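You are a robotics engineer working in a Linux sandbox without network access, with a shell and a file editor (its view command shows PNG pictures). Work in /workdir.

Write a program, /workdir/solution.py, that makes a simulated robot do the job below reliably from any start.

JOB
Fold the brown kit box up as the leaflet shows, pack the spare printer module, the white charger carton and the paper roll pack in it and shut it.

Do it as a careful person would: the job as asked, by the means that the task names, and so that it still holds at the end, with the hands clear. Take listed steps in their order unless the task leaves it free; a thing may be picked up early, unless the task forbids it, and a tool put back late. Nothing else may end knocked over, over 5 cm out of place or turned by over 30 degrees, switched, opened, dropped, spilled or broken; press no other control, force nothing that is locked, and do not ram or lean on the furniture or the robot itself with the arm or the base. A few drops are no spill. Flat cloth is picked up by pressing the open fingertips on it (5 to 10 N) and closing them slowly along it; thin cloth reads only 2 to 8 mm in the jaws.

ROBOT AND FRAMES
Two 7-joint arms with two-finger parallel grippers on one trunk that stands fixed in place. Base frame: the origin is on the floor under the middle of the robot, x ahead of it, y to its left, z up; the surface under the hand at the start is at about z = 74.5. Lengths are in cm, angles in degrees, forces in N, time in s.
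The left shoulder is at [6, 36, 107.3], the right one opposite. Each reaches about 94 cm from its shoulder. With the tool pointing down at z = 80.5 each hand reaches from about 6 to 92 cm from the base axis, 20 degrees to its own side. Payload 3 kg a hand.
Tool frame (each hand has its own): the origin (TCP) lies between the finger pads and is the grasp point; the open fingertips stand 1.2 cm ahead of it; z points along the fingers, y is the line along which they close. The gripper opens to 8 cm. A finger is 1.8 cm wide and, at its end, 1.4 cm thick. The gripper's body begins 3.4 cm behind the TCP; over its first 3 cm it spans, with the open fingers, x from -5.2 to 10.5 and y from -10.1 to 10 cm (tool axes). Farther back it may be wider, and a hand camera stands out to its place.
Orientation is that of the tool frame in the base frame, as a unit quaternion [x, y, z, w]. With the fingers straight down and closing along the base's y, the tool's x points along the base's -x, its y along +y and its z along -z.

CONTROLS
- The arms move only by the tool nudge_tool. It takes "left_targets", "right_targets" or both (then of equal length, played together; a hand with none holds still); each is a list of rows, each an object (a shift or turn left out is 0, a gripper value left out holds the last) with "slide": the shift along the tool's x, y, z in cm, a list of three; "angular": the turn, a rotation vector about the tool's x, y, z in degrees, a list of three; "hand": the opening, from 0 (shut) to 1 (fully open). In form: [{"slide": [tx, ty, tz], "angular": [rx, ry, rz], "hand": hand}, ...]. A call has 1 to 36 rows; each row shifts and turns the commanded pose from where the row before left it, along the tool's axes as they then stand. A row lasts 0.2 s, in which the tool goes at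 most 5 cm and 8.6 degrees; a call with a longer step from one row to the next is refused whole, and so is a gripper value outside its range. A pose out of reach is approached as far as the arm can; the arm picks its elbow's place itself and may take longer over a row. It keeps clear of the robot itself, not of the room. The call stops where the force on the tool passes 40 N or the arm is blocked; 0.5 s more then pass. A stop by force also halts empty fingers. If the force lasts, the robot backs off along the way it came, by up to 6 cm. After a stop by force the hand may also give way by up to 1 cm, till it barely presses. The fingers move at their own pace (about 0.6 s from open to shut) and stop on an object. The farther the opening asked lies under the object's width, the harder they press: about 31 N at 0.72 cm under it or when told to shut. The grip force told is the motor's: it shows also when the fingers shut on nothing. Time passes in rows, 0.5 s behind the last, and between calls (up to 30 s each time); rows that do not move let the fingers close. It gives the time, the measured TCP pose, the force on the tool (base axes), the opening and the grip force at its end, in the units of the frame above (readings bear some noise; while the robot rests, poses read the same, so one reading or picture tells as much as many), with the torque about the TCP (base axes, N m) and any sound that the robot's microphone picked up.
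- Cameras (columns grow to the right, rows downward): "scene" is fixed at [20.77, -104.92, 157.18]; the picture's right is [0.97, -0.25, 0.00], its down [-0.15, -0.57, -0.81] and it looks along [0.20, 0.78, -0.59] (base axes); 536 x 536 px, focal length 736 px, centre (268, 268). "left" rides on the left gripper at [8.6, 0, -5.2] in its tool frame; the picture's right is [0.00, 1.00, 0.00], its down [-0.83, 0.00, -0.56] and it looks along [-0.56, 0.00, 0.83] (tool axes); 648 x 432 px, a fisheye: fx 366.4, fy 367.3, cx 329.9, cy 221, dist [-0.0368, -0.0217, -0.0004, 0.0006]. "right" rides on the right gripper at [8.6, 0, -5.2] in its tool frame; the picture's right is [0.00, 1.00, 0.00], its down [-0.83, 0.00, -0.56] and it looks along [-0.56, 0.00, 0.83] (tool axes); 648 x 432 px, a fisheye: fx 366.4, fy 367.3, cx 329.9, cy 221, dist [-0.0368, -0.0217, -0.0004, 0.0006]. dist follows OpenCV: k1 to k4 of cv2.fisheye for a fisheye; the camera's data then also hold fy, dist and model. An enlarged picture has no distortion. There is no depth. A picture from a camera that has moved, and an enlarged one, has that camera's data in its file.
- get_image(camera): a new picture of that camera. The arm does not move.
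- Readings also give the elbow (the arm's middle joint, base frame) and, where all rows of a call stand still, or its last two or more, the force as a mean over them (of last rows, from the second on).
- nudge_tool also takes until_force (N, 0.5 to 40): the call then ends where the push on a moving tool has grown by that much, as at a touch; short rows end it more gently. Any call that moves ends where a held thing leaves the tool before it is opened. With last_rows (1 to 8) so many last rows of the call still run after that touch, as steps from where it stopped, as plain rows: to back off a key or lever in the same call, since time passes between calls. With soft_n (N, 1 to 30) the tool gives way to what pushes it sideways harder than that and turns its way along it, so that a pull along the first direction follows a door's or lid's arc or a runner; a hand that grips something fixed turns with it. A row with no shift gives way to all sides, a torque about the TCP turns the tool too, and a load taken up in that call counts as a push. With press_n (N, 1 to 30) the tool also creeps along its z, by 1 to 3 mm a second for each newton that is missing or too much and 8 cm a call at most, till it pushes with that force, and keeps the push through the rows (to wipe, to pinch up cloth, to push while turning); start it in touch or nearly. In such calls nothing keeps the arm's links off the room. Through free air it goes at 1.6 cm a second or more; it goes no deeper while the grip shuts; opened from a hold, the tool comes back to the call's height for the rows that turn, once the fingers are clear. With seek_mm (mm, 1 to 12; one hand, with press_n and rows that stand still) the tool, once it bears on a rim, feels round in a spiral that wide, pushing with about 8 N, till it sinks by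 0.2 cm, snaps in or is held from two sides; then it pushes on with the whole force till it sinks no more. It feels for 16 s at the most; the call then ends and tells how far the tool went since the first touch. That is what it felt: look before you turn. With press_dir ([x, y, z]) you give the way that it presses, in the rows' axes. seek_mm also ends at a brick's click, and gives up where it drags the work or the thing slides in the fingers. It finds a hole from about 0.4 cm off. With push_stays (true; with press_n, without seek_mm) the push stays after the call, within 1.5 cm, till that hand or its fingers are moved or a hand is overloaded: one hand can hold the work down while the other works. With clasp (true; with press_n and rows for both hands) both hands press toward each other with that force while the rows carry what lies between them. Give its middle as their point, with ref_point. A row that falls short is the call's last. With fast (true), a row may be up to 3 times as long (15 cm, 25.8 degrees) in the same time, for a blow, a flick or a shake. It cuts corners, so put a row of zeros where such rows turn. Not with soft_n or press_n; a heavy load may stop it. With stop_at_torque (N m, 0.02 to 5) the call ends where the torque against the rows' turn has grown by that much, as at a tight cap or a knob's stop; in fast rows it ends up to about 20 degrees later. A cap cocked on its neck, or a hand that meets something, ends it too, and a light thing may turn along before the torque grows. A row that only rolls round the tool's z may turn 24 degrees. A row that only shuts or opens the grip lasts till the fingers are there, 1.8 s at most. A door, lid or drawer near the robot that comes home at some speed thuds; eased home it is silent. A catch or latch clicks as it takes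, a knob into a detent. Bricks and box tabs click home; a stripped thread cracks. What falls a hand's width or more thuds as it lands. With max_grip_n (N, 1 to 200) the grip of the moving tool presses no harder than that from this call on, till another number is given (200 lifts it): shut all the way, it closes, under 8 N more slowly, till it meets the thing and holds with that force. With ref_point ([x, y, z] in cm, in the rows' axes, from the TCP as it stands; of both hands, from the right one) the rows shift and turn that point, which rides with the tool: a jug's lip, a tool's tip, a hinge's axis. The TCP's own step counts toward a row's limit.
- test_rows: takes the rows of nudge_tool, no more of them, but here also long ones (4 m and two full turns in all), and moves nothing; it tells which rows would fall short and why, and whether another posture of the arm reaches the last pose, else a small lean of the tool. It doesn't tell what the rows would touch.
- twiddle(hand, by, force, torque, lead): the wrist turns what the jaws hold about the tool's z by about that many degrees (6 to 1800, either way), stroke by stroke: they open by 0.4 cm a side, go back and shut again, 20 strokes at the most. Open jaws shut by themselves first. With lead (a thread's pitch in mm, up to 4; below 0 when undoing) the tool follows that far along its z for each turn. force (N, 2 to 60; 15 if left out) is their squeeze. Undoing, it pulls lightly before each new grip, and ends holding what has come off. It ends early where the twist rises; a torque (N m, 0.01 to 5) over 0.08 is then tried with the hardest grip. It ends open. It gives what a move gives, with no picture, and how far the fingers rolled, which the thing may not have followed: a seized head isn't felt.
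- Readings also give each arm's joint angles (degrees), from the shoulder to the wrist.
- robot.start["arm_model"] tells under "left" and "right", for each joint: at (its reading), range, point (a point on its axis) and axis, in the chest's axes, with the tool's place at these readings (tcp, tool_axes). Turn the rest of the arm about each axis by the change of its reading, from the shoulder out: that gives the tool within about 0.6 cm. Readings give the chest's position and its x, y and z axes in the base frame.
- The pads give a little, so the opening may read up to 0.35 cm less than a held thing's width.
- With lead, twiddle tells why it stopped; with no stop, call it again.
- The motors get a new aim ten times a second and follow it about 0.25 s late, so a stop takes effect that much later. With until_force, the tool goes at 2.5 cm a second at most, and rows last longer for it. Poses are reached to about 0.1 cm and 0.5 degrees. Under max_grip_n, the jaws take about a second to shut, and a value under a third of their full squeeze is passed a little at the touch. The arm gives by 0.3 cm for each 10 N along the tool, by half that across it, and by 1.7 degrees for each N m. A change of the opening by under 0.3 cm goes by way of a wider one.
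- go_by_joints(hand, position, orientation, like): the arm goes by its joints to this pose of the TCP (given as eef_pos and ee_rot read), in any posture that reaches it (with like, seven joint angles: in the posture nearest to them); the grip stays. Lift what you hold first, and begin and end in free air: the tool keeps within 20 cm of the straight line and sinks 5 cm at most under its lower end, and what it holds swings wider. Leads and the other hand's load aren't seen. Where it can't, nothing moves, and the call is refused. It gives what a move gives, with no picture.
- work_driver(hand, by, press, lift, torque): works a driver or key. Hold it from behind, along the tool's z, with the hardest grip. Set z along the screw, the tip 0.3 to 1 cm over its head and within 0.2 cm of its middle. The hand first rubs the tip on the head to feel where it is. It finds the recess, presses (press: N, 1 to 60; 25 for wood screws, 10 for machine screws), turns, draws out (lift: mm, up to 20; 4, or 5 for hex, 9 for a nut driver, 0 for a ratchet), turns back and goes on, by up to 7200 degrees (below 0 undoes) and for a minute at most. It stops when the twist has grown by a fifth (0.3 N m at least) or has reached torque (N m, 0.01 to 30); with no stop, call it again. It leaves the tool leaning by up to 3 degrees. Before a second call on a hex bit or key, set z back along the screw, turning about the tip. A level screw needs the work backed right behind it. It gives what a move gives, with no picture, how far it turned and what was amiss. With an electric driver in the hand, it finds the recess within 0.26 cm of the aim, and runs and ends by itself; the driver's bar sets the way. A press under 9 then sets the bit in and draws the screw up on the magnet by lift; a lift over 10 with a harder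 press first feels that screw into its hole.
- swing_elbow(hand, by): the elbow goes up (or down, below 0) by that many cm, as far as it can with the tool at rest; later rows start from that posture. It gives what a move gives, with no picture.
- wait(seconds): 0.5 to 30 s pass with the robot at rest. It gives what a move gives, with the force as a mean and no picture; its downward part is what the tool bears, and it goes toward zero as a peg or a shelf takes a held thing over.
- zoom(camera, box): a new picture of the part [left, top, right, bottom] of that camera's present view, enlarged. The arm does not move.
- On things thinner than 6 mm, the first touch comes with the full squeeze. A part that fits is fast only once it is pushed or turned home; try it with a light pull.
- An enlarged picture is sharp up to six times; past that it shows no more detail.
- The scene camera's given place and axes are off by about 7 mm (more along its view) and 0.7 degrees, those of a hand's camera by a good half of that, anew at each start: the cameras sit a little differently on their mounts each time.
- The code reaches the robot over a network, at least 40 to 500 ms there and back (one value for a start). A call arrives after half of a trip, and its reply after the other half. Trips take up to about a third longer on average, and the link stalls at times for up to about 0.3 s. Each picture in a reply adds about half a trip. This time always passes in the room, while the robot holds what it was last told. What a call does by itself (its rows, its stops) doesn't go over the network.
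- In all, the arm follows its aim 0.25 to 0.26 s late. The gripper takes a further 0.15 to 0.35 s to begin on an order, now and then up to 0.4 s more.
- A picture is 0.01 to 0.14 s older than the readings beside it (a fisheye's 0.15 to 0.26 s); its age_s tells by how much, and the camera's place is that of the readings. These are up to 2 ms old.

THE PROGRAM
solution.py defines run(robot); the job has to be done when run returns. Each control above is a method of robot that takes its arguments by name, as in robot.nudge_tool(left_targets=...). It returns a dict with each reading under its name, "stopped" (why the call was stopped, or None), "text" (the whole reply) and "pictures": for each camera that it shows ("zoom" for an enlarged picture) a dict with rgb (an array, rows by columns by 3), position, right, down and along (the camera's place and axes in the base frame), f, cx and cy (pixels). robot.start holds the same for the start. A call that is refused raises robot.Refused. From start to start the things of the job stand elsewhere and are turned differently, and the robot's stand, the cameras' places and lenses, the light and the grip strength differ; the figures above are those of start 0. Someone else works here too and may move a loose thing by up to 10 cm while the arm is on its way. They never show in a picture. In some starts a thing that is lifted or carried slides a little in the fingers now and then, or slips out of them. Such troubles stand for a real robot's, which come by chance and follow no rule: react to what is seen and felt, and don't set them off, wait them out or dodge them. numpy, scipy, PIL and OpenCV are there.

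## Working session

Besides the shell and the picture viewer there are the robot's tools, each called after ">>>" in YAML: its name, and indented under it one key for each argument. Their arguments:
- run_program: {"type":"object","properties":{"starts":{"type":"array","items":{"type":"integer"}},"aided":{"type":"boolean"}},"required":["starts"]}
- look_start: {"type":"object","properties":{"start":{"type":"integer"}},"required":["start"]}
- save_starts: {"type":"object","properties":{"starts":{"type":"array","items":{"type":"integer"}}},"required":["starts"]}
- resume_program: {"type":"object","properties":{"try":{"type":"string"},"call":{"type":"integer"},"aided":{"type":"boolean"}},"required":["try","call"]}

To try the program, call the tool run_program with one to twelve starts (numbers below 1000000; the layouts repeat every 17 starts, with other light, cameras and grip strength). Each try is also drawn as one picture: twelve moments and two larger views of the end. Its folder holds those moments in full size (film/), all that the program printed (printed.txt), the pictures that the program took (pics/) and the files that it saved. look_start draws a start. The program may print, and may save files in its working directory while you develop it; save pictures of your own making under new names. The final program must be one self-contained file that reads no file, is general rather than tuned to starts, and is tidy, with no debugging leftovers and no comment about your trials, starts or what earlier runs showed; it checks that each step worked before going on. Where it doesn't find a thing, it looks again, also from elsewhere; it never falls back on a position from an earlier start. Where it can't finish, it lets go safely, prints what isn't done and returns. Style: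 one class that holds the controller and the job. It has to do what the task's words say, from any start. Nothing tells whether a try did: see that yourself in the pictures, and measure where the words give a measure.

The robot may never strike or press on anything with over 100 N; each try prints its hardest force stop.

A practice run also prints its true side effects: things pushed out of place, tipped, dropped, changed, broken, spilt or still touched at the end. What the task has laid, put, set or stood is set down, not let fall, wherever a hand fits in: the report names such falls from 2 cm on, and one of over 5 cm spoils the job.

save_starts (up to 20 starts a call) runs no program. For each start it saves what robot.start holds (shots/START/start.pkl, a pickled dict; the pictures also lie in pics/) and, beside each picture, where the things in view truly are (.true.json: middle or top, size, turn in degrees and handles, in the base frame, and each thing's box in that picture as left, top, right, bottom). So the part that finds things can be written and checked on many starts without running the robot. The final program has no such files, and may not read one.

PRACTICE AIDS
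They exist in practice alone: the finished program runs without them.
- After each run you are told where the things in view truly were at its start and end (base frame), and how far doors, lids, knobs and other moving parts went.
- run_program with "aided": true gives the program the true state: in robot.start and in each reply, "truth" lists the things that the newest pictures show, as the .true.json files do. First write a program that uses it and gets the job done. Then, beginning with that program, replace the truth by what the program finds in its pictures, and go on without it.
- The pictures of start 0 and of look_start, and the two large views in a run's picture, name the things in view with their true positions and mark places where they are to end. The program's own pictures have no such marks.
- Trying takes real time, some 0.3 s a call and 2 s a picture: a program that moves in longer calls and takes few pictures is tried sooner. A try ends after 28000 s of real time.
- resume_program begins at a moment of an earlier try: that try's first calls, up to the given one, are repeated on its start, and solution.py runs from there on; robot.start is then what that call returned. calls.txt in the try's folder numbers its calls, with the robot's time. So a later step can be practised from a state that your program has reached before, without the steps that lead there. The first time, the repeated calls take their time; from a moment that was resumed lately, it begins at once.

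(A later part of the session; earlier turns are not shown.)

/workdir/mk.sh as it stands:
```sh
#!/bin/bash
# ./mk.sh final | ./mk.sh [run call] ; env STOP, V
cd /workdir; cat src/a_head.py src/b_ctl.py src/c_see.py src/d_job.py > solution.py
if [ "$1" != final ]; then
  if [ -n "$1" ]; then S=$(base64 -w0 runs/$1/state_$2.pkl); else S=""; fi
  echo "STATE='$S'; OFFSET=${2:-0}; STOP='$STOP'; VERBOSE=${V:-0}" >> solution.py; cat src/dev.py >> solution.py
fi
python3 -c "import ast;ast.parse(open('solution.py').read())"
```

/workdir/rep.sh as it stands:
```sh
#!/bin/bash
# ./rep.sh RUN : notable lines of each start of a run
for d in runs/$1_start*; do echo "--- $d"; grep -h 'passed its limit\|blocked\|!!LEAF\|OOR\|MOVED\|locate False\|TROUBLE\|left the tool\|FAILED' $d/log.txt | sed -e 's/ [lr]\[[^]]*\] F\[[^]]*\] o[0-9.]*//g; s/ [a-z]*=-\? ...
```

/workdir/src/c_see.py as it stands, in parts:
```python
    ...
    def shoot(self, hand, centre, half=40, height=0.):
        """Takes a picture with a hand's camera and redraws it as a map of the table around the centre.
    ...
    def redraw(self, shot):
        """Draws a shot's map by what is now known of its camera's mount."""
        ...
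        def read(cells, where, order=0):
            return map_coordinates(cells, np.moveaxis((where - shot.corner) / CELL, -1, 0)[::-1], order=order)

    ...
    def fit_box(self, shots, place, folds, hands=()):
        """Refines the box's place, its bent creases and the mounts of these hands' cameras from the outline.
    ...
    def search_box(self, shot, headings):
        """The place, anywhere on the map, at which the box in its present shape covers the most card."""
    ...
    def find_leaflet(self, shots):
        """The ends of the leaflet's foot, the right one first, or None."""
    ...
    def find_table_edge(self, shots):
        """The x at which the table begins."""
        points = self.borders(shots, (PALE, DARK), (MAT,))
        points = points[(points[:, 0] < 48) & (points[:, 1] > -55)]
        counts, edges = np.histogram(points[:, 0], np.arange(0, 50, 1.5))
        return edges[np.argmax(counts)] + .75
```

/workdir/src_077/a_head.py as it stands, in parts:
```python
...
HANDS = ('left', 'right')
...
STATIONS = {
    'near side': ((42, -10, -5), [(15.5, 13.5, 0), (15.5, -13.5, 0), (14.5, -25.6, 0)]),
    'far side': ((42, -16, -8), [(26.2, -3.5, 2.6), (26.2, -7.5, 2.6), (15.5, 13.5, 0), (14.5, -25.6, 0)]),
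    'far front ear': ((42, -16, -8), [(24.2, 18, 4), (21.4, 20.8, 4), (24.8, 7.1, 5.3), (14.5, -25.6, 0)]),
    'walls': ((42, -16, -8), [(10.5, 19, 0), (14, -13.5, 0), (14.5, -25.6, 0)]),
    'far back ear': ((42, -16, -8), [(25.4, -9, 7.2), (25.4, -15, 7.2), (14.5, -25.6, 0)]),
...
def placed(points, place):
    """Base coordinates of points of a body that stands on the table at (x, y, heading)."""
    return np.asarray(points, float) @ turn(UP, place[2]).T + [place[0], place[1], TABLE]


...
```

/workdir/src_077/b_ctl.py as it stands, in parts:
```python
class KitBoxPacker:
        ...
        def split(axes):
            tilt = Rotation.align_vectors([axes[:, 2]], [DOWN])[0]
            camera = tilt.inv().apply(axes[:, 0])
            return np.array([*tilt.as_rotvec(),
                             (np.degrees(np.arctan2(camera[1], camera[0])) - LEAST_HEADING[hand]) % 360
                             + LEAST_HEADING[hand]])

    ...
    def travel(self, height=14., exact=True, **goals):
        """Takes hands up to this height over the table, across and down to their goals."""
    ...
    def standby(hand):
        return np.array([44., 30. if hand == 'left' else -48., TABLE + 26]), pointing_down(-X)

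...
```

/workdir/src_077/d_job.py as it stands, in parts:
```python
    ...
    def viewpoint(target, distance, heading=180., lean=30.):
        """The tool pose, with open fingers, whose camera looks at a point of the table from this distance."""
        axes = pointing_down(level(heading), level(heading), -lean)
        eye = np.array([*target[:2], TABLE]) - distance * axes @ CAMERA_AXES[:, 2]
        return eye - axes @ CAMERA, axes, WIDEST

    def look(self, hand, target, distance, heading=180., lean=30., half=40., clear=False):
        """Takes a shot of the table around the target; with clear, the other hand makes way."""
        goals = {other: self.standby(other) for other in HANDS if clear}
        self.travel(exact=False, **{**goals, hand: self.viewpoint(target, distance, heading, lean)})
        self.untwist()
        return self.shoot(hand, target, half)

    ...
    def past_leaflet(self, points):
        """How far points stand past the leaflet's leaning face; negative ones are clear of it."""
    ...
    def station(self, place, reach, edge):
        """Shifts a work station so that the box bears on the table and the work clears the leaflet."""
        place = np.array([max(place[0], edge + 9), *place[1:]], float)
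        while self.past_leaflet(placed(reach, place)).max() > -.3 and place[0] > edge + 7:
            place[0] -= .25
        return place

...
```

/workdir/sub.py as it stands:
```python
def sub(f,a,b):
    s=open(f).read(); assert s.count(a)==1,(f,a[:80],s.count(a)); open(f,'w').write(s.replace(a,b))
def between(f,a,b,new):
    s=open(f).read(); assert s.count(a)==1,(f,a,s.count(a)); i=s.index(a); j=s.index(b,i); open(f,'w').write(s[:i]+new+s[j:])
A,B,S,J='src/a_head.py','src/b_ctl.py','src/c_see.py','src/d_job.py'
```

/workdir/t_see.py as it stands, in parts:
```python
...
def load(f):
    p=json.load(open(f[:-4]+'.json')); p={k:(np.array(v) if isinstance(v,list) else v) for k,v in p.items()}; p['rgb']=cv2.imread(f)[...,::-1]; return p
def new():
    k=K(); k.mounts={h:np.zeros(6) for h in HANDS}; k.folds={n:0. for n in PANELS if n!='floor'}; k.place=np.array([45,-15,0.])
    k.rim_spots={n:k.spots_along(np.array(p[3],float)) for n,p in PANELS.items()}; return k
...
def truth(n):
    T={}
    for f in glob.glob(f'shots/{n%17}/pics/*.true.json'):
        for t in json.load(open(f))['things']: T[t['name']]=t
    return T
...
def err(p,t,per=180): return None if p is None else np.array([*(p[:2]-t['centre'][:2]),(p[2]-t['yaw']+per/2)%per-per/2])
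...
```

```bash
cd /workdir; cat > /tmp/p.py <<'EOF'
exec(open('sub.py').read())
between(J,"    def survey(self):","    def past_leaflet(",'''    def look_around_blank(self, overview):
        """Takes shots of the flat blank from several sides with both cameras; gives them and its rough place."""
        self.travel(exact=False, left=self.viewpoint((52, 20), 52, lean=15), right=self.viewpoint(overview, 52, lean=15))
        shots = [self.shoot('right', (52, -22), 45), self.shoot('left', (52, 5))]
        place = self.search_box(shots[0], np.arange(-90, 90, 3))
        shots += [self.look('right', placed((0, -7, 0), place), 38, heading, 25) for heading in (270, 350)]
        self.travel(exact=False, right=self.standby('right'), left=self.viewpoint((52, 2), 52, lean=15))
        return [*shots, self.shoot('left', (52, -5)), self.look('left', placed((0, 6, 0), place), 32, 100, 20)], place

    def survey(self):
        """Finds the blank, the leaflet and the table's edge, and how both cameras sit on their mounts."""
        for overview in ((52, -26), (48, -16), (56, -34)):
            self.mounts = {hand: np.zeros(6) for hand in HANDS}
            shots, place = self.look_around_blank(overview)
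            for _ in range(2):
                place, _, self.mounts, share = self.fit_box(shots, place, self.folds, HANDS)
                shots = [self.redraw(shot) for shot in shots]
            if share > .84:
                self.place, self.leaflet = place, self.find_leaflet(shots)
                edge = self.find_table_edge(shots)
                self.stations = {name: self.station(*station, edge) for name, station in STATIONS.items()}
                return True
        raise RuntimeError('the blank is not to be seen')

''')
EOF
python3 /tmp/p.py; cat > t_sv.py <<'EOF'
import pickle,os
exec(open('t_see.py').read().split("if __name__")[0])
class FakeRobot:
    def get_image(s,camera): return {'pictures':{camera:s.p}}
for d in sys.argv[1:]:
    k=new(); k.robot=FakeRobot(); k.reply={'right_opening':8,'left_opening':8}
    fs=[f for f in sorted(glob.glob(d+'/pics/*_[lr]*.png')) if '/000' not in f][:6]
    shots=[]
    for i,f in enumerate(fs):
        k.robot.p=load(f); hand=f.split('_')[-1][:-4]
        c,half=(((52,-22),45),((52,5),40),None,None,((52,-5),40),None)[i] or (placed((0,6 if i==5 else -7,0),place),40)
        shots.append(k.shoot(hand,c,half))
        if i==0: place=k.search_box(shots[0],np.arange(-90,90,3))
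    T=truth(int(d.split('start')[1]))['brown kit box']
    out=d
    old=k.find_leaflet(shots),k.find_table_edge(shots)
    for _ in range(2):
        place,_,k.mounts,share=k.fit_box(shots,place,k.folds,HANDS); shots=[k.redraw(s) for s in shots]
        out+=f' | {err(place,T)} {share:.2f}'
    lf=k.find_leaflet(shots)
    print(out,'dleaf',None if lf is None else (lf-old[0]).ravel(),old[1],k.find_table_edge(shots))
EOF
python3 t_sv.py runs/077_start* runs/073_start*; ./rep.sh 077
```

```text
runs/077_start36 | [-0.08 -0.11  0.31] 0.90 | [-0.08 -0.09  0.3 ] 0.98 dleaf [-0.23  0.5  -0.34 -0.8 ] 24.75 24.75
runs/077_start37 | [-0.07  0.03  0.22] 0.99 | [-0.07  0.03  0.21] 1.00 dleaf [-0.81  0.05 -0.09 -0.5 ] 35.25 35.25
runs/077_start38 | [-0.   -0.08  0.6 ] 0.86 | [-0.   -0.08  0.53] 0.99 dleaf [-0.19  0.34 -1.    0.  ] 24.75 24.75
runs/077_start39 | [-0.13  0.1   0.49] 0.88 | [-0.13  0.09  0.48] 0.99 dleaf [0.09 0.   0.   0.5 ] 30.75 30.75
runs/077_start40 | [ 0.06 -0.11 -0.32] 0.99 | [ 0.06 -0.11 -0.31] 1.00 dleaf [ 0.59 -0.15 -0.18 -0.13] 29.25 29.25
runs/077_start41 | [-0.09 -0.01 -0.2 ] 0.84 | [-0.09 -0.01 -0.18] 1.00 dleaf [-0.65  0.8  -1.09 -0.82] 33.75 35.25
runs/077_start42 | [0.   0.05 0.36] 0.99 | [-0.    0.05  0.35] 1.00 dleaf [-0.21  0.   -0.65 -0.43] 29.25 30.75
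runs/077_start43 | [0.1  0.09 0.03] 0.76 | [0.1  0.07 0.02] 0.99 dleaf [ 0.23 -0.5  -0.46  0.  ] 30.75 30.75
runs/073_start22 | [-0.13 -0.    0.55] 0.98 | [-0.13 -0.01  0.55] 1.00 dleaf [-0.23 -0.49 -0.85 -0.49] 29.25 29.25
runs/073_start31 | [-0.09 -0.14 -0.18] 0.97 | [-0.09 -0.14 -0.17] 0.99 dleaf [-0.18  0.5  -0.14  0.5 ] 30.75 29.25
runs/073_start32 | [ 0.04  0.06 -0.17] 0.99 | [ 0.04  0.07 -0.19] 1.00 dleaf [-0.11  0.    0.5   0.14] 24.75 24.75
runs/073_start33 | [ 0.08 -0.03 -0.12] 0.96 | [ 0.07 -0.03 -0.09] 0.98 dleaf [-0.58  0.   -0.11 -0.54] 24.75 24.75
runs/073_start34 | [0.01 0.04 0.34] 0.91 | [0.   0.03 0.33] 0.99 dleaf [-0.04  1.   -0.06  0.46] 24.75 24.75
runs/073_start35 | [-0.08  0.06 -0.33] 0.81 | [-0.08  0.01 -0.37] 1.00 dleaf [-0.68  0.   -1.15  0.07] 29.25 30.75
--- runs/077_start36
--- runs/077_start37
#279 673 pick<pack  MOVED r carton[-5.6 -0.6 0. ]t0
#280 674 pick<pack  MOVED r carton[-2.9 -0.5 0. ]t0
 TROUBLE "solution.py", line 1283, in pack | "solution.py", line 823, in pick | raise RuntimeError(f'the {name} is no longer where
--- runs/077_start38
--- runs/077_start39
 TROUBLE "solution.py", line 998, in fold_side | "solution.py", line 909, in slide | raise RuntimeError('the blank does not slide 
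#238 524 press_down<fold_back_wall  FSl40 
 TROUBLE "solution.py", line 285, in go | "solution.py", line 242, in move | raise RuntimeError(stopped) | RuntimeError: stopped i
--- runs/077_start40
#184 399 fold_front_wall<attempt  touch 
--- runs/077_start41
#364 947 shut<attempt  touch 
--- runs/077_start42
#167 432 fold_front_wall<attempt  touch 
--- runs/077_start43
 #52 the blank FAILED [0.9 6.1 0. ] | 
```

```bash
cd /workdir; cat f.sh; L=runs/077_start39/log.txt; grep -n "==" $L | head -20; awk '/== fold the near side/,/== fold the far front/' $L | cut -c1-210 | grep -v "shoot\|untwist" | head -90
```

```text
#!/bin/bash
sed -e 's/fw=90 //; s/[lr][fb]e=\(8[4-9]\|9[01]\) //g; s/[lr]s=\(89\|9[01]\) //g; s/wt=[89][0-9]//; s/iw=[89][0-9] //; s/:[0-9]*<[a-z_]*:[0-9]*//; s/STOP stopped in row \([0-9]*\) (\([lr]\)[a-z]* hand): the force on the tool changed[^!M]*/touch\2\1 /; s/  */ /g' | cut -c1-${W:-200}
1:== find the blank at 0
18:== clear the work area at 13
46:== fold the near side at 31
133:== fold the far side at 107
167:== fold the far front ear at 137
187:== fold the near front ear at 154
207:== fold and lock the front wall at 171
243:== fold the near back ear at 204
257:== fold the far back ear at 215
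271:== fold the back wall at 226
321:== fold the far wing at 270
341:== fold the flap at 287
361:== fold the near wing at 303
379:== pack the printer module at 318
407:== pack the charger carton at 339
429:== pack the paper roll pack at 355
451:== shut the lid at 371
== fold the near side at 31
#32 60 drag:941<slide:907 l[-10.84  15.39   2.56] F[ 0.   0.3 -0.1] o0.0 r[ 11.03 -29.49   2.31] F[-0.3  0.1  0.5] o0.0 box[ 0.1 -0.1  0.1] -0 
#33 62 lead:935<<genexpr>:945 l[-11.14  15.81   1.65] F[-0.6 -0.5  0.3] o0.0 r[ 10.92 -29.46   1.8 ] F[ 0.7 -1.2 -0.6] o0.0 box[ 0.1 -0.1  0.1] -0 
#34 62 lead:935<<genexpr>:945 l[-11.13  15.8    1.49] F[-0.1  0.2  0.5] o0.0 r[ 10.86 -29.38   1.48] F[-0.5  0.2  0.1] o0.0 box[ 0.1 -0.1  0.1] -0 
#35 64 lead:935<<genexpr>:945 l[-10.42  15.21   1.27] F[ 0.3 -0.   0.7] o0.0 r[ 10.24 -28.93   1.42] F[ 0.4  0.7 -0.1] o0.0 box[ 0.1 -0.1  0.1] -0 
#36 66 lead:935<<genexpr>:945 l[-10.51  15.14   1.34] F[-0.   0.7 -0.5] o0.0 r[ 10.49 -28.95   1.54] F[ 2.6 -2.4  3.2] o0.0 box[ 1.5 -0.9  0.2] -0 
#37 69 lead:935<<genexpr>:945 l[-10.5   15.14   1.46] F[ 0.3 -0.7 -0.4] o0.0 r[ 10.42 -28.94   1.53] F[ 4.  -2.5  5.5] o0.0 box[ 2.9 -1.5  0.1] -0 
#38 71 lead:935<<genexpr>:945 l[-10.42  15.1    1.26] F[-0.  -1.  -0.2] o0.0 r[ 10.49 -28.96   1.53] F[ 4.3 -2.4  6.3] o0.0 box[ 4.4 -2.1  0.2] 0 
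#39 73 drag:946<slide:907 l[-11.24  15.99   2.47] F[-0.   0.3 -0.1] o0.0 r[ 11.23 -29.57   2.41] F[ 0.7  0.3 -0.8] o0.0 box[ 4.5 -2.4  0.2] 0 
#40 77 look:683<look_at_box:694 l[-1.6  40.14 25.96] F[-0.   0.7  0.3] o0.0 r[ 1.89 -6.99 29.51] F[-0.6  0.4  0.6] o7.96 box[ 4.5 -2.4  0.2] 0 
   locate True [ 46.29 -12.54  -4.78] share 1.00 
#42 81 drag:941<slide:907 l[-11.18  15.69   2.59] F[0.5 0.  0.2] o0.0 r[ 11.23 -29.14   1.98] F[-0.3  0.5  0.2] o0.0 box[ 0.  -0.3  0.2] -0 
#43 82 lead:935<<genexpr>:945 l[-10.94  15.67   1.66] F[0.6 0.4 0.2] o0.0 r[ 10.91 -29.52   1.86] F[ 0.4  0.  -0.8] o0.0 box[ 0.  -0.3  0.2] -0 
#44 83 lead:935<<genexpr>:945 l[-10.95  15.61   1.33] F[-0.   0.2 -0.3] o0.0 r[ 10.99 -29.6    1.54] F[-0.3 -0.6  0.3] o0.0 box[ 0.  -0.3  0.2] -0 
#45 84 lead:935<<genexpr>:945 l[-10.23  15.01   1.34] F[0.6 0.1 0.5] o0.0 r[ 10.39 -29.13   1.49] F[-0.3  0.8  0.2] o0.0 box[ 0.  -0.3  0.2] -0 
#46 87 lead:935<<genexpr>:945 l[-10.21  15.     1.49] F[-0.3 -0.  -0.3] o0.0 r[ 10.29 -29.09   1.52] F[-0.1 -2.1  2.3] o0.0 box[ 2.6 -1.3  0.2] -1 
#47 90 lead:935<<genexpr>:945 l[-10.23  15.09   1.36] F[ 1.3 -1.5  0.4] o0.0 r[ 10.46 -29.03   1.53] F[ 2.3 -2.   3.9] o0.0 box[ 4.8 -2.1  0.2] -2 
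#48 92 drag:946<slide:907 l[-11.04  15.85   2.47] F[-0.1 -0.6  0.2] o0.0 r[ 11.24 -29.94   2.6 ] F[-0.2  0.4 -0.6] o0.0 box[ 4.9 -2.2  0.2] -2 
#49 95 look:683<look_at_box:694 l[-0.83 39.05 25.89] F[-0.1  0.2  0. ] o0.0 r[ 2.08 -7.03 29.51] F[-0.4  0.3  0.5] o7.99 box[ 4.9 -2.2  0.2] -2 
   locate True [ 45.66 -11.45  -7.17] share 1.00 
#51 98 drag:941<slide:907 l[-10.8   15.87   2.75] F[-0.4  0.7  0.3] o0.0 r[ 10.61 -29.35   2.4 ] F[-0.5 -0.6  0.8] o0.01 box[ 0.1 -0.1  0.2] 0 
#52 100 lead:935<<genexpr>:945 l[-11.05  15.61   1.51] F[0.4 0.7 0.4] o0.0 r[ 11.07 -29.44   1.65] F[-0.3 -0.4  0.1] o0.01 box[ 0.1 -0.1  0.2] 0 
#53 100 lead:935<<genexpr>:945 l[-11.03  15.61   1.27] F[-0.2 -0.8  0.5] o0.0 r[ 11.15 -29.49   1.3 ] F[0.9 0.2 0.4] o0.01 box[ 0.1 -0.1  0.2] 0 
#54 102 lead:935<<genexpr>:945 l[-10.38  15.08   1.33] F[ 0.2 -0.5 -0.2] o0.0 r[ 10.58 -28.88   1.24] F[ 0.3 -0.1  0.2] o0.01 box[ 0.1 -0.1  0.2] 0 
#55 104 lead:935<<genexpr>:945 l[-10.48  15.21   1.29] F[-0.3  1.1  0.2] o0.0 r[ 10.64 -28.88   1.36] F[ 0.3 -0.8 -0.4] o0.01 box[ 1.4 -0.1  0.2] -2 
#56 107 lead:935<<genexpr>:945 l[-10.15  14.91   1.23] F[-2.5  1.2  2.1] o0.0 r[ 10.84 -29.15   1.27] F[ 0.5 -0.9 -0.1] o0.01 box[ 1.6 -0.4  0.2] -2  STOP stopped in row 10 (left hand): the force on the tool ch
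#57 109 drag:946<slide:907 l[-10.99  15.66   2.47] F[-0.1  0.9 -0.1] o0.0 r[ 11.74 -29.92   2.53] F[0.3 0.4 0.3] o0.01 box[ 1.7 -0.3  0.2] -2 
#58 112 look:683<look_at_box:694 l[ 0.59 37.76 25.7 ] F[0.4 0.8 0.1] o0.0 r[ 2.03 -6.78 28.89] F[-0.8  0.1  0.6] o8.0 box[ 1.7 -0.3  0.2] -2 
   locate True [41.66 -8.38 -6.91] share 1.00 
#60 116 drag:941<slide:907 l[-11.73  16.09   2.52] F[0.1 0.8 0.1] o0.0 r[ 10.83 -29.59   2.28] F[-0.3  0.3  0.3] o0.01 box[ 0.1 -0.1  0.2] -0 
#61 117 lead:935<<genexpr>:945 l[-10.6   15.76   1.7 ] F[ 0.8 -0.1  0. ] o0.0 r[ 10.89 -29.33   1.74] F[0.2 0.7 1. ] o0.01 box[ 0.1 -0.1  0.2] -0 
#62 118 lead:935<<genexpr>:945 l[-10.6   15.76   1.33] F[-0.6  0.1  0.6] o0.0 r[ 10.87 -29.32   1.45] F[-0.   1.  -0.2] o0.01 box[ 0.1 -0.1  0.2] -0 
#63 119 lead:935<<genexpr>:945 l[-9.83 15.12  1.31] F[-1.1 -0.6 -0.2] o0.0 r[ 10.28 -28.67   1.44] F[-0.2 -0.3  0.2] o0.01 box[ 0.3 -0.2  0.2] -1 
#64 122 lead:935<<genexpr>:945 l[-9.72 15.23  1.35] F[-0.5  1.5  0.6] o0.0 r[ 10.42 -28.68   1.36] F[ 0.5 -0.6 -0.2] o0.01 box[ 0.9 -0.   0.2] -2 
#65 124 drag:946<slide:907 l[-10.6   16.02   2.47] F[0.4 0.1 1.2] o0.0 r[ 11.21 -29.5    2.67] F[-0.7 -0.1 -0.2] o0.01 box[ 0.9 -0.   0.2] -2 
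#66 127 look:683<look_at_box:694 l[ 1.38 38.45 25.76] F[0.3 0.4 0. ] o0.0 r[ 2.31 -6.53 29.15] F[-0.5  0.5  0.5] o7.98 box[ 0.9 -0.   0.2] -2 
   locate True [40.95 -7.93 -6.63] share 0.99 
   TROUBLE "solution.py", line 998, in fold_side | "solution.py", line 909, in slide | raise RuntimeError('the blank does not slide to its station') | RuntimeError: the blank does not slide to its station
#68 131 let_go:384<recover:1405 l[-1.47 37.93 26.12] F[-0.1  0.1 -0.3] o0.0 r[  7.66 -39.62  25.78] F[ 0.2 -0.9  0.1] o7.98 box[-0.  -0.2  0.2] -0 
#69 134 look:683<look_at_box:694 l[-1.37 37.91 26.06] F[ 0.2 -0.4  0.1] o0.0 r[ 1.82 -6.71 29.31] F[-0.   0.4 -0. ] o7.98 box[-0.  -0.2  0.2] -0 
   locate True [41.   -7.9  -6.61] share 1.00 ns=2
#71 138 drag:941<slide:907 l[-11.03  15.81   2.48] F[-0.8 -0.1  0.6] o0.0 r[ 10.93 -29.19   2.55] F[-0.2  0.1 -0.7] o0.0 box[-0.1 -0.2  0.2] -0 
#72 139 lead:935<<genexpr>:945 l[-11.17  15.71   1.63] F[ 0.1  0.8 -0.4] o0.0 r[ 10.95 -29.62   1.62] F[ 0.8 -0.1 -0.1] o0.0 box[-0.1 -0.2  0.2] -0 
#73 140 lead:935<<genexpr>:945 l[-11.19  15.67   1.35] F[ 0.2  0.2 -0.2] o0.0 r[ 11.03 -29.68   1.43] F[ 0.1 -0.1  1.1] o0.0 box[-0.1 -0.2  0.2] -0 
#74 141 lead:935<<genexpr>:945 l[-10.57  15.1    1.24] F[-0.5  0.5  0.4] o0.0 r[ 10.41 -29.07   1.24] F[-0.4  0.3  0.3] o0.0 box[-0.1 -0.2  0.2] -0 
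#75 142 lead:935<<genexpr>:945 l[-11.18  16.8    1.38] F[-0.9 -0.4 -0.7] o0.0 r[  8.82 -27.63   1.23] F[-1.1  0.9  2. ] o0.0 box[-1.1  1.5  0.2] -2  STOP stopped in row 4 (right hand): the force on the tool cha
#76 145 drag:946<slide:907 l[-11.91  17.67   2.59] F[0.8 0.3 0. ] o0.0 r[  9.63 -28.46   2.36] F[ 0.6 -0.4 -0.3] o0.0 box[-1.1  1.5  0.2] -2 
#77 148 look:683<look_at_box:694 l[-1.65 40.21 25.9 ] F[0.1 0.5 0.4] o0.0 r[ 2.14 -7.17 29.05] F[-0.4  0.4  0.6] o7.96 box[-1.1  1.5  0.2] -2 
   locate True [41.03 -8.28 -6.38] share 1.00 ns=2
#79 151 drag:941<slide:907 l[-11.11  15.68   2.24] F[-0.3 -0.3  0.7] o0.0 r[ 10.62 -29.9    2.22] F[-0.6 -0.4 -0.1] o0.01 box[-0.  -0.1  0.2] -1 
#80 152 lead:935<<genexpr>:945 l[-11.12  15.83   1.81] F[ 0.3 -0.3  0.2] o0.0 r[ 11.02 -29.11   1.82] F[ 0.4 -0.3 -0.3] o0.01 box[-0.  -0.1  0.2] -1 
#81 153 lead:935<<genexpr>:945 l[-11.06  15.74   1.34] F[-0.7 -0.1 -0.6] o0.0 r[ 11.14 -28.93   1.57] F[ 0.5 -0.6  0.2] o0.01 box[-0.  -0.1  0.2] -1 
#82 155 lead:935<<genexpr>:945 l[-10.39  15.12   1.38] F[ 0.2 -0.1 -0.2] o0.0 r[ 10.47 -28.36   1.53] F[ 0.8 -1.2  1.6] o0.01 box[-0.  -0.1  0.2] -1 
#83 157 lead:935<<genexpr>:945 l[-10.37  15.04   1.43] F[0.4 0.4 0.1] o0.0 r[ 10.43 -28.5    1.36] F[ 0.1 -0.3 -0.7] o0.01 box[-0.3 -0.   0.2] -1 
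#84 159 drag:946<slide:907 l[-11.13  15.81   2.67] F[-0.4 -0.   0.4] o0.0 r[ 11.2  -29.18   2.52] F[ 0.1 -0.2 -0.7] o0.01 box[-0.3 -0.   0.2] -1 
#85 162 look:683<look_at_box:694 l[-1.48 39.83 26.23] F[0.2 0.5 0.3] o0.0 r[ 1.91 -6.46 29.43] F[-0.6  0.1  0.3] o7.98 box[-0.3 -0.   0.2] -1 
   locate True [41.7  -9.84 -5.51] share 0.99 ns=2
#87 169 fold_side:1007<attempt:1394 l[-16.87  11.07  12.  ] F[-0.1 -0.1  0. ] o0.0 r[ 6.5  -5.48 12.05] F[ 0.1 -0.3  0.1] o7.98 box[ 0.  -0.2  0.2] -0 
#88 171 pin:349<fold_side:1009 r[ 4.18 -4.52  3.65] F[ 0.5  0.1 -0.7] o4.81 box[ 0.  -0.2  0.2] -0 
#89 172 pin:349<fold_side:1009 r[ 4.58 -4.27  2.41] F[ 0.2 -0.8 -0.3] o4.81 box[ 0.  -0.2  0.2] -0 
#90 174 touch_down:353<pin:350 r[ 4.64 -4.14  1.7 ] F[ 1.1 -0.4 -0.4] o4.81 box[ 0.  -0.2  0.1] -0  STOP stopped in row 4 (right hand): the force on the tool changed by as much as was asked; the commanded pose 
#91 176 press_down:359<touch_down:355 r[ 4.64 -4.14  1.66] F[-6.7 -3.5 20.1] o4.81 box[ 0.  -0.1  0.1] -0 
#92 178 peel:970<fold_side:1011 l[-16.34   5.73   2.85] F[-0.2 -0.6  0.3] o1.98 box[ 0.  -0.1  0.1] -0 
#93 179 peel:970<fold_side:1011 l[-16.2    5.37   1.79] F[ 0.  -0.1  0.1] o1.98 box[ 0.  -0.1  0.1] -0 
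#94 180 peel:971<fold_side:1011 l[-16.28   5.24   1.61] F[ 0.8 -0.2 -0.2] o1.98 box[ 0.  -0.1  0.1] -0 
#95 181 peel:973<fold_side:1011 l[-16.2    5.37   1.18] F[ 0.1  0.  -0.1] o1.98 box[ 0.  -0.1  0.1] -0 
#96 183 peel:974<fold_side:1011 l[-15.68   5.32   1.23] F[ 0.2  0.4 -0.4] o1.98 box[ 0.  -0.1  0.1] -0  STOP stopped in row 6 (left hand): the force on the tool changed by as much as was asked; the commanded po
#97 184 peel:979<fold_side:1011 l[-15.56   5.35   1.24] F[-5.4  0.3  0. ] o1.98 box[ 0.1 -0.   0.1] -0 
#98 186 peel:985<fold_side:1011 l[-15.52   5.16   1.45] F[-6.   3.  -0.8] o1.95 box[ 0.1 -0.   0.1] -0 rs=5
#99 189 peel:992<fold_side:1011 l[-14.95   5.38   2.99] F[-4.6  3.  -2.2] o2.0 box[ 0.2 -0.   0.1] -0 rs=30
#100 196 fold_side:1014<attempt:1394 l[-7.2   5.23  2.8 ] F[-5.8  3.5 17.1] o2.0 box[ 0.2 -0.   0.1] -0 rbe=-52 rfe=-51 rs=153
#101 201 fold_side:1014<attempt:1394 l[-7.19  5.22  2.79] F[-4.3  2.7 15.2] o2.0 box[ 0.2 -0.   0.1] -0 rbe=-53 rfe=-52 rs=153
#102 203 fold_side:1016<attempt:1394 l[-12.08   5.23   5.31] F[-0.6 -0.2  0.8] o1.99 box[ 0.2 -0.   0.1] -0 rbe=-28 rfe=-23 rs=90
#103 204 fold_side:1017<attempt:1394 l[-14.32  10.53  13.35] F[ 1.1 -0.5  0. ] o1.99 box[ 0.2 -0.   0.1] -0 rbe=-28 rfe=-23 rs=90
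#104 206 unpin:364<fold_side:1018 r[ 4.61 -4.16  1.77] F[-0.2  0.7 -0.3] o4.81 box[ 0.2 -0.   0.1] -0 rbe=-28 rfe=-23 rs=90
#105 212 look:683<look_at_box:694 l[-1.61 39.58 25.75] F[ 0.   0.4 -0. ] o1.99 r[ 2.19 -6.87 29.05] F[0.  0.1 0.2] o7.95 box[ 0.2 -0.   0.1] -0 rbe=-28 rfe=-23 rs=90
   locate True [41.94 -9.75 -6.07] share 0.95 ns=91 nbe=-25 nfe=-25
   #107 the near side  [ 0.04  0.15 -0.07] 91 | rbe=-28 rfe=-23 rs=90
== fold the far side at 107
#108 217 carry:1149<slide:911 r[  6.05 -37.93  25.88] F[ 0.4 -1.   0.1] o7.95 box[-0.  -0.2  0.1] 0 rbe=-28 rfe=-23 rs=90
#109 222 carry:1150<slide:911 l[-9.62 -0.15  4.03] F[0.2 0.  0.2] o3.61 box[-0.  -0.2  0.1] 0 rbe=-28 rfe=-23 rs=90
#110 223 carry:1150<slide:911 l[-9.56  0.02  3.18] F[-0.1 -0.   0. ] o3.61 box[-0.  -0.2  0.1] 0 rbe=-28 rfe=-23 rs=90
#111 225 grip:296<carry:1152 l[-9.56  0.02  3.19] F[-0. -0. -0.] o0.25 box[ 0.1 -0.   0.2] 0 rbe=-28 rfe=-23 rs=90
#112 226 carry:1158<slide:911 l[-9.55  0.04  3.2 ] F[-0.   0.1  0.2] o0.25 box[0.1 0.  0.2] 1 rbe=-28 rfe=-23 rs=90
#113 229 look:683<look_at_box:694 r[  2.11 -12.5   29.32] F[-0.2  0.3  0.1] o7.95 box[0.1 0.  0.2] 0 rbe=-28 rfe=-23 rs=90
   locate True [ 42.14 -15.92  -7.38] share 0.98 ns=91 nbe=-25 nfe=-25
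#115 232 grip:296<release:1142 l[-9.67  0.07  3.21] F[ 0.  0. -0.] o3.16 box[-0.  -0.1  0.2] -1 rbe=-28 rfe=-23 rs=90
#116 233 slide:913<fold_side:998 l[-9.43  0.04 10.49] F[ 0.2  0.  -0.6] o3.16 box[-0.  -0.1  0.2] -1 rbe=-28 rfe=-23 rs=90
#117 239 fold_side:1007<attempt:1394 l[-6.13  5.62 12.17] F[-0.1  0.5 -0.6] o3.16 r[ 16.87 -10.93  12.12] F[ 1.4 -0.4 -0.1] o7.95 box[-0.  -0.1  0.2] -1 rbe=-28 rfe=-23 rs=90
#118 241 pin:349<fold_side:1009 l[-5.99  4.33  3.27] F[0.2 0.3 0.1] o4.76 box[-0.  -0.1  0.2] -1 rbe=-28 rfe=-23 rs=90
```

```bash
cd /workdir; L=runs/077_start39/log.txt; awk '/== fold the back wall/,/== fold the far wing/' $L | cut -c1-250 | grep -v "shoot\|untwist" | head -40; grep -A1 "the blank \[" $L | cut -c1-700
```

```text
== fold the back wall at 226
#227 505 relax:1137<carry:1154 l[-5.14  7.47  2.91] F[0.  0.4 7.6] o0.91 box[-0.  -0.1  0.2] -0 fw=90 iw=99 lbe=85 lfe=90 ls=90 rbe=85 rfe=90 rs=90 wt=81
#228 506 relax:1137<carry:1154 l[-5.21  7.62  2.91] F[ 0.2 -0.3  3.6] o0.91 box[-0.1 -0.   0.2] -0 fw=90 iw=99 lbe=85 lfe=90 ls=90 rbe=85 rfe=90 rs=90 wt=81
#229 508 carry:1158<fold_back_wall:1199 l[-5.09  7.48  2.9 ] F[-0.1 -0.1  2.3] o0.91 box[ 0.  -0.1  0.2] 0 fw=90 iw=99 lbe=85 lfe=90 ls=90 rbe=85 rfe=90 rs=90 wt=81
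#230 510 look:683<look_at_box:694 r[  2.14 -12.86  29.08] F[ 0.1  0.5 -0.2] o7.98 box[-0.1 -0.1  0.2] 0 fw=90 iw=99 lbe=85 lfe=90 ls=90 rbe=85 rfe=90 rs=90 wt=81
   locate True [42.99 -8.01 -5.23] share 1.00 fw=90 ns=91 nbe=85 nfe=90 fs=89 fbe=84 ffe=89
#232 512 relax:1137<carry:1160 l[-5.22  7.5   2.95] F[ 0.   0.4 -0.3] o0.91 box[-0.1 -0.1  0.2] 0 fw=90 iw=99 lbe=85 lfe=90 ls=90 rbe=85 rfe=90 rs=90 wt=81
#233 514 tip_tray:1167<fold_back_wall:1200 l[-5.36  8.07  3.2 ] F[-0.1 -0.3 -0.5] o0.91 box[-0.2  0.1  1.6] 0 bw=-2 fw=90 iw=99 lbe=85 lfe=90 ls=90 rbe=85 rfe=90 rs=90 wt=81
#234 518 approach_lid:1184<fold_back_wall:1201 r[  2.75 -36.08   4.62] F[ 0.4 -0.1 -1.6] o5.97 box[-0.2  0.2  1.6] 0 bw=-2 fw=90 iw=99 lbe=85 lfe=90 ls=90 l=-1 rbe=85 rfe=90 rs=90 wt=81
#235 520 approach_lid:1184<fold_back_wall:1201 r[  3.13 -35.86   3.75] F[-0.4  0.5 -0.2] o5.97 box[-0.3  0.1  1.6] 0 bw=-2 fw=90 iw=99 lbe=85 lfe=90 ls=90 l=-1 rbe=85 rfe=90 rs=90 wt=81
#236 521 approach_lid:1185<fold_back_wall:1201 r[  3.23 -31.49   3.85] F[ 0.  -1.2 -0.2] o5.97 box[-0.2  0.1  1.6] 0 bw=-2 fw=90 iw=99 lbe=85 lfe=90 ls=90 rbe=85 rfe=90 rs=90 wt=81
#237 523 fold_back_wall:1202<attempt:1394 l[-5.2   7.6   3.15] F[-0.3  1.2 -0.5] o0.91 box[-0.1 -0.   0.4] 0 bw=-2 fw=90 iw=99 lbe=85 lfe=90 ls=90 l=6 lf=1 rbe=85 rfe=90 rs=90 wt=81
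#238 524 press_down:359<fold_back_wall:1203 l[-5.19  7.59  2.89] F[-1.2  0.6  1.9] o0.91 box[-0.1 -0.   0.2] 0 bw=-2 fw=90 iw=99 lbe=85 lfe=90 ls=90 l=6 lf=1 rbe=85 rfe=90 rs=90 wt=81 STOP stopped in row 2 (left hand): the force on the tool passed it
   TROUBLE "solution.py", line 285, in go | "solution.py", line 242, in move | raise RuntimeError(stopped) | RuntimeError: stopped in row 2 (left hand): the force on the tool passed its limit at 40 N (the readings are from after the stop); the comman
#239 526 grip:296<release:1142 l[-5.19  7.59  2.89] F[-0.  -0.  -0.1] o3.2 box[-0.1  0.3  0.8] 0 bw=-2 fw=90 iw=98 lbe=85 lfe=90 ls=90 l=3 lf=1 rbe=85 rfe=90 rs=90 wt=81
#240 528 unpin:364<let_go:382 l[-5.21  7.61  3.69] F[-0.   0.5  0.6] o3.2 box[-0.1  0.3  0.8] 0 bw=-2 fw=90 iw=98 lbe=85 lfe=90 ls=90 l=3 lf=1 rbe=85 rfe=90 rs=90 wt=81
#241 529 let_go:383<recover:1405 l[-5.41  7.59  8.81] F[ 0.3 -0.3  0.7] o3.2 box[-0.1  0.4  0.8] -1 bw=-2 fw=90 iw=98 lbe=85 lfe=90 ls=90 l=2 lf=1 rbe=85 rfe=90 rs=90 wt=81
#242 530 unpin:364<let_go:382 r[  3.19 -31.5    4.72] F[ 0.8 -0.8 -1. ] o5.97 box[-0.1  0.4  1. ] -1 bw=-2 fw=90 iw=98 lbe=85 lfe=90 ls=90 l=2 lf=1 rbe=85 rfe=90 rs=90 wt=81
#243 532 let_go:383<recover:1405 r[  3.1  -31.43   9.81] F[ 0.7  0.2 -0.6] o5.97 box[-0.2  0.5  1.8] -1 bw=-2 fw=90 iw=98 lbe=85 lfe=90 ls=90 l=2 lf=1 rbe=85 rfe=90 rs=90 wt=81
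#244 536 let_go:384<recover:1405 l[-2.3  38.07 26.39] F[-0.1 -0.1 -0.2] o3.2 r[  4.66 -39.64  26.17] F[-0.1  0.1 -0. ] o5.97 box[-0.2  0.3  0.2] -1 bw=-2 fw=90 iw=98 lbe=85 lfe=90 ls=90 rbe=85 rfe=90 rs=90 wt=81
#245 539 look:683<look_at_box:694 l[-2.52 37.85 25.74] F[ 0.3 -0.1  0.2] o3.2 r[ 2.29 -6.85 29.18] F[0.  0.5 0.1] o7.97 box[-0.2  0.3  0.2] -1 bw=-1 fw=90 iw=98 lbe=85 lfe=90 ls=90 rbe=85 rfe=90 rs=90 wt=81
   locate True [42.81 -7.61 -6.16] share 1.00 fw=90 bw=5 l=-6 ns=91 nbe=85 nfe=90 fs=89 fbe=84 ffe=89
#248 545 carry:1149<fold_back_wall:1199 r[  5.54 -40.21  26.05] F[ 0.  -0.5  0.3] o7.97 box[ 0.  -0.1  0.2] 0 bw=-1 fw=90 iw=98 lbe=85 lfe=90 ls=90 rbe=85 rfe=90 rs=90 wt=81
#249 549 carry:1150<fold_back_wall:1199 l[-5.07  7.34  4.35] F[ 0.7 -0.5 -0.4] o3.6 box[ 0.  -0.1  0.2] 0 bw=-1 fw=90 iw=98 lbe=85 lfe=90 ls=90 rbe=85 rfe=90 rs=90 wt=81
#250 550 carry:1150<fold_back_wall:1199 l[-4.97  7.5   3.1 ] F[ 0.4 -0.2 -0.5] o3.6 box[ 0.  -0.1  0.2] 0 bw=-1 fw=90 iw=98 lbe=85 lfe=90 ls=90 rbe=85 rfe=90 rs=90 wt=81
#251 552 grip:296<carry:1152 l[-4.97  7.5   3.1 ] F[ 0.   0.1 -0.1] o0.93 box[ 0.  -0.1  0.2] 0 fw=90 iw=99 lbe=85 lfe=90 ls=90 rbe=85 rfe=90 rs=90 wt=81
#252 554 tip_tray:1167<fold_back_wall:1200 l[-5.07  8.08  3.14] F[-0.2  0.  -0.1] o0.93 box[-0.1  0.1  1.3] 0 bw=-2 fw=90 iw=99 lbe=85 lfe=90 ls=90 rbe=85 rfe=90 rs=90 wt=81
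#253 558 approach_lid:1184<fold_back_wall:1201 r[  2.78 -35.43   4.67] F[ 0.2  0.2 -0.2] o5.97 box[-0.1  0.1  1.3] 0 bw=-2 fw=90 iw=99 lbe=85 lfe=90 ls=90 rbe=85 rfe=90 rs=90 wt=81
#254 560 approach_lid:1184<fold_back_wall:1201 r[  3.22 -36.27   3.56] F[-0.1 -0.5  0.1] o5.97 box[-0.1  0.1  1.3] 0 bw=-2 fw=90 iw=99 lbe=85 lfe=90 ls=90 rbe=85 rfe=90 rs=90 wt=81
#255 561 approach_lid:1185<fold_back_wall:1201 r[  3.13 -31.82   3.47] F[ 0.3  0.2 -0.3] o5.97 box[-0.1  0.1  1.3] 0 bw=-2 fw=90 iw=99 lbe=85 lfe=90 ls=90 rbe=85 rfe=90 rs=90 wt=81
#256 563 fold_back_wall:1202<attempt:1394 l[-5.04  7.53  3.12] F[-0.2  1.4  0. ] o0.93 box[-0.   0.   0.2] 0 bw=-2 fw=90 iw=99 lbe=85 lfe=90 ls=90 l=6 lf=1 rbe=85 rfe=90 rs=90 wt=81
#257 565 press_down:359<fold_back_wall:1203 l[-5.02  7.5   3.1 ] F[-5.2  6.  20.2] o0.93 box[-0.   0.   0.2] 0 bw=-2 fw=90 iw=99 lbe=85 lfe=90 ls=90 l=6 lf=1 rbe=85 rfe=90 rs=90 wt=81
#258 570 push_lid:1180<fold_back_wall:1204 r[  3.16 -12.01  21.09] F[-0.4 -0.8  0.3] o5.97 box[ 0.  -0.1  0.2] 0 bw=-2 fw=90 iw=99 lbe=85 lfe=90 ls=90 l=12 lf=2 rbe=89 rfe=90 rs=90 wt=82
#259 579 raise_back_wall:1194<fold_back_wall:1206 r[  4.6  -11.9   12.99] F[-1.  -1.1 -0.2] o5.97 box[ 0.1 -0.3  0.2] 0 bw=76 fw=90 iw=98 lbe=89 lfe=90 ls=90 l=6 lf=1 rbe=89 rfe=90 rs=90 wt=82
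#260 586 raise_back_wall:1194<fold_back_wall:1206 r[ 4.28 -8.78  9.03] F[-3.2 -4.4  1.1] o5.98 box[ 0.3 -0.2  0.3] 1 bw=90 fw=90 iw=98 lbe=90 lfe=90 ls=90 l=11 lf=1 rbe=89 rfe=90 rs=90 wt=82
#261 590 raise_back_wall:1194<fold_back_wall:1206 r[ 3.12 -8.06  9.17] F[-2.  -3.4  1.4] o6.0 box[ 0.2 -0.2  0.2] 1 bw=90 fw=90 iw=98 lbe=90 lfe=90 ls=90 l=23 lf=1 rbe=90 rfe=90 rs=90 wt=82
#262 593 push_lid:1180<fold_back_wall:1208 r[  3.13 -25.59  15.41] F[0.3 0.  0.4] o5.97 box[ 0.2 -0.2  0.2] 0 bw=90 fw=90 iw=98 lbe=90 lfe=90 ls=90 l=8 rbe=87 rfe=90 rs=90 wt=82
#263 594 fold_back_wall:1209<attempt:1394 r[  3.11 -30.78  15.47] F[ 0.7 -0.1 -0.2] o5.97 box[ 0.2 -0.2  0.2] 0 bw=90 fw=90 iw=98 lbe=90 lfe=90 ls=90 l=8 rbe=87 rfe=90 rs=90 wt=82
#264 599 fold_back_wall:1212<attempt:1394 r[  0.21 -13.04  20.15] F[-0.5  0.5  0.2] o0.0 box[ 0.2 -0.2  0.2] 0 bw=90 fw=90 iw=98 lbe=90 lfe=90 ls=90 l=8 rbe=87 rfe=90 rs=90 wt=82
#265 600 fold_back_wall:1212<attempt:1394 r[ -0.07 -12.39  19.97] F[-0.1 -0.3  0. ] o0.0 box[ 0.2 -0.2  0.2] 0 bw=90 fw=90 iw=98 lbe=90 lfe=90 ls=90 l=8 rbe=87 rfe=90 rs=90 wt=82
```

```bash
cd /workdir; ls pics | head -50; cat runs/077_start42/printed.txt | head -30
```

```text
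leaf.png
maps.png
o1.png
o2.png
scenes0.png
scenes1.png
v.png
The box is folded, packed and shut.
```

```bash
cd /workdir
./mk.sh
```

```text
(no output)
```

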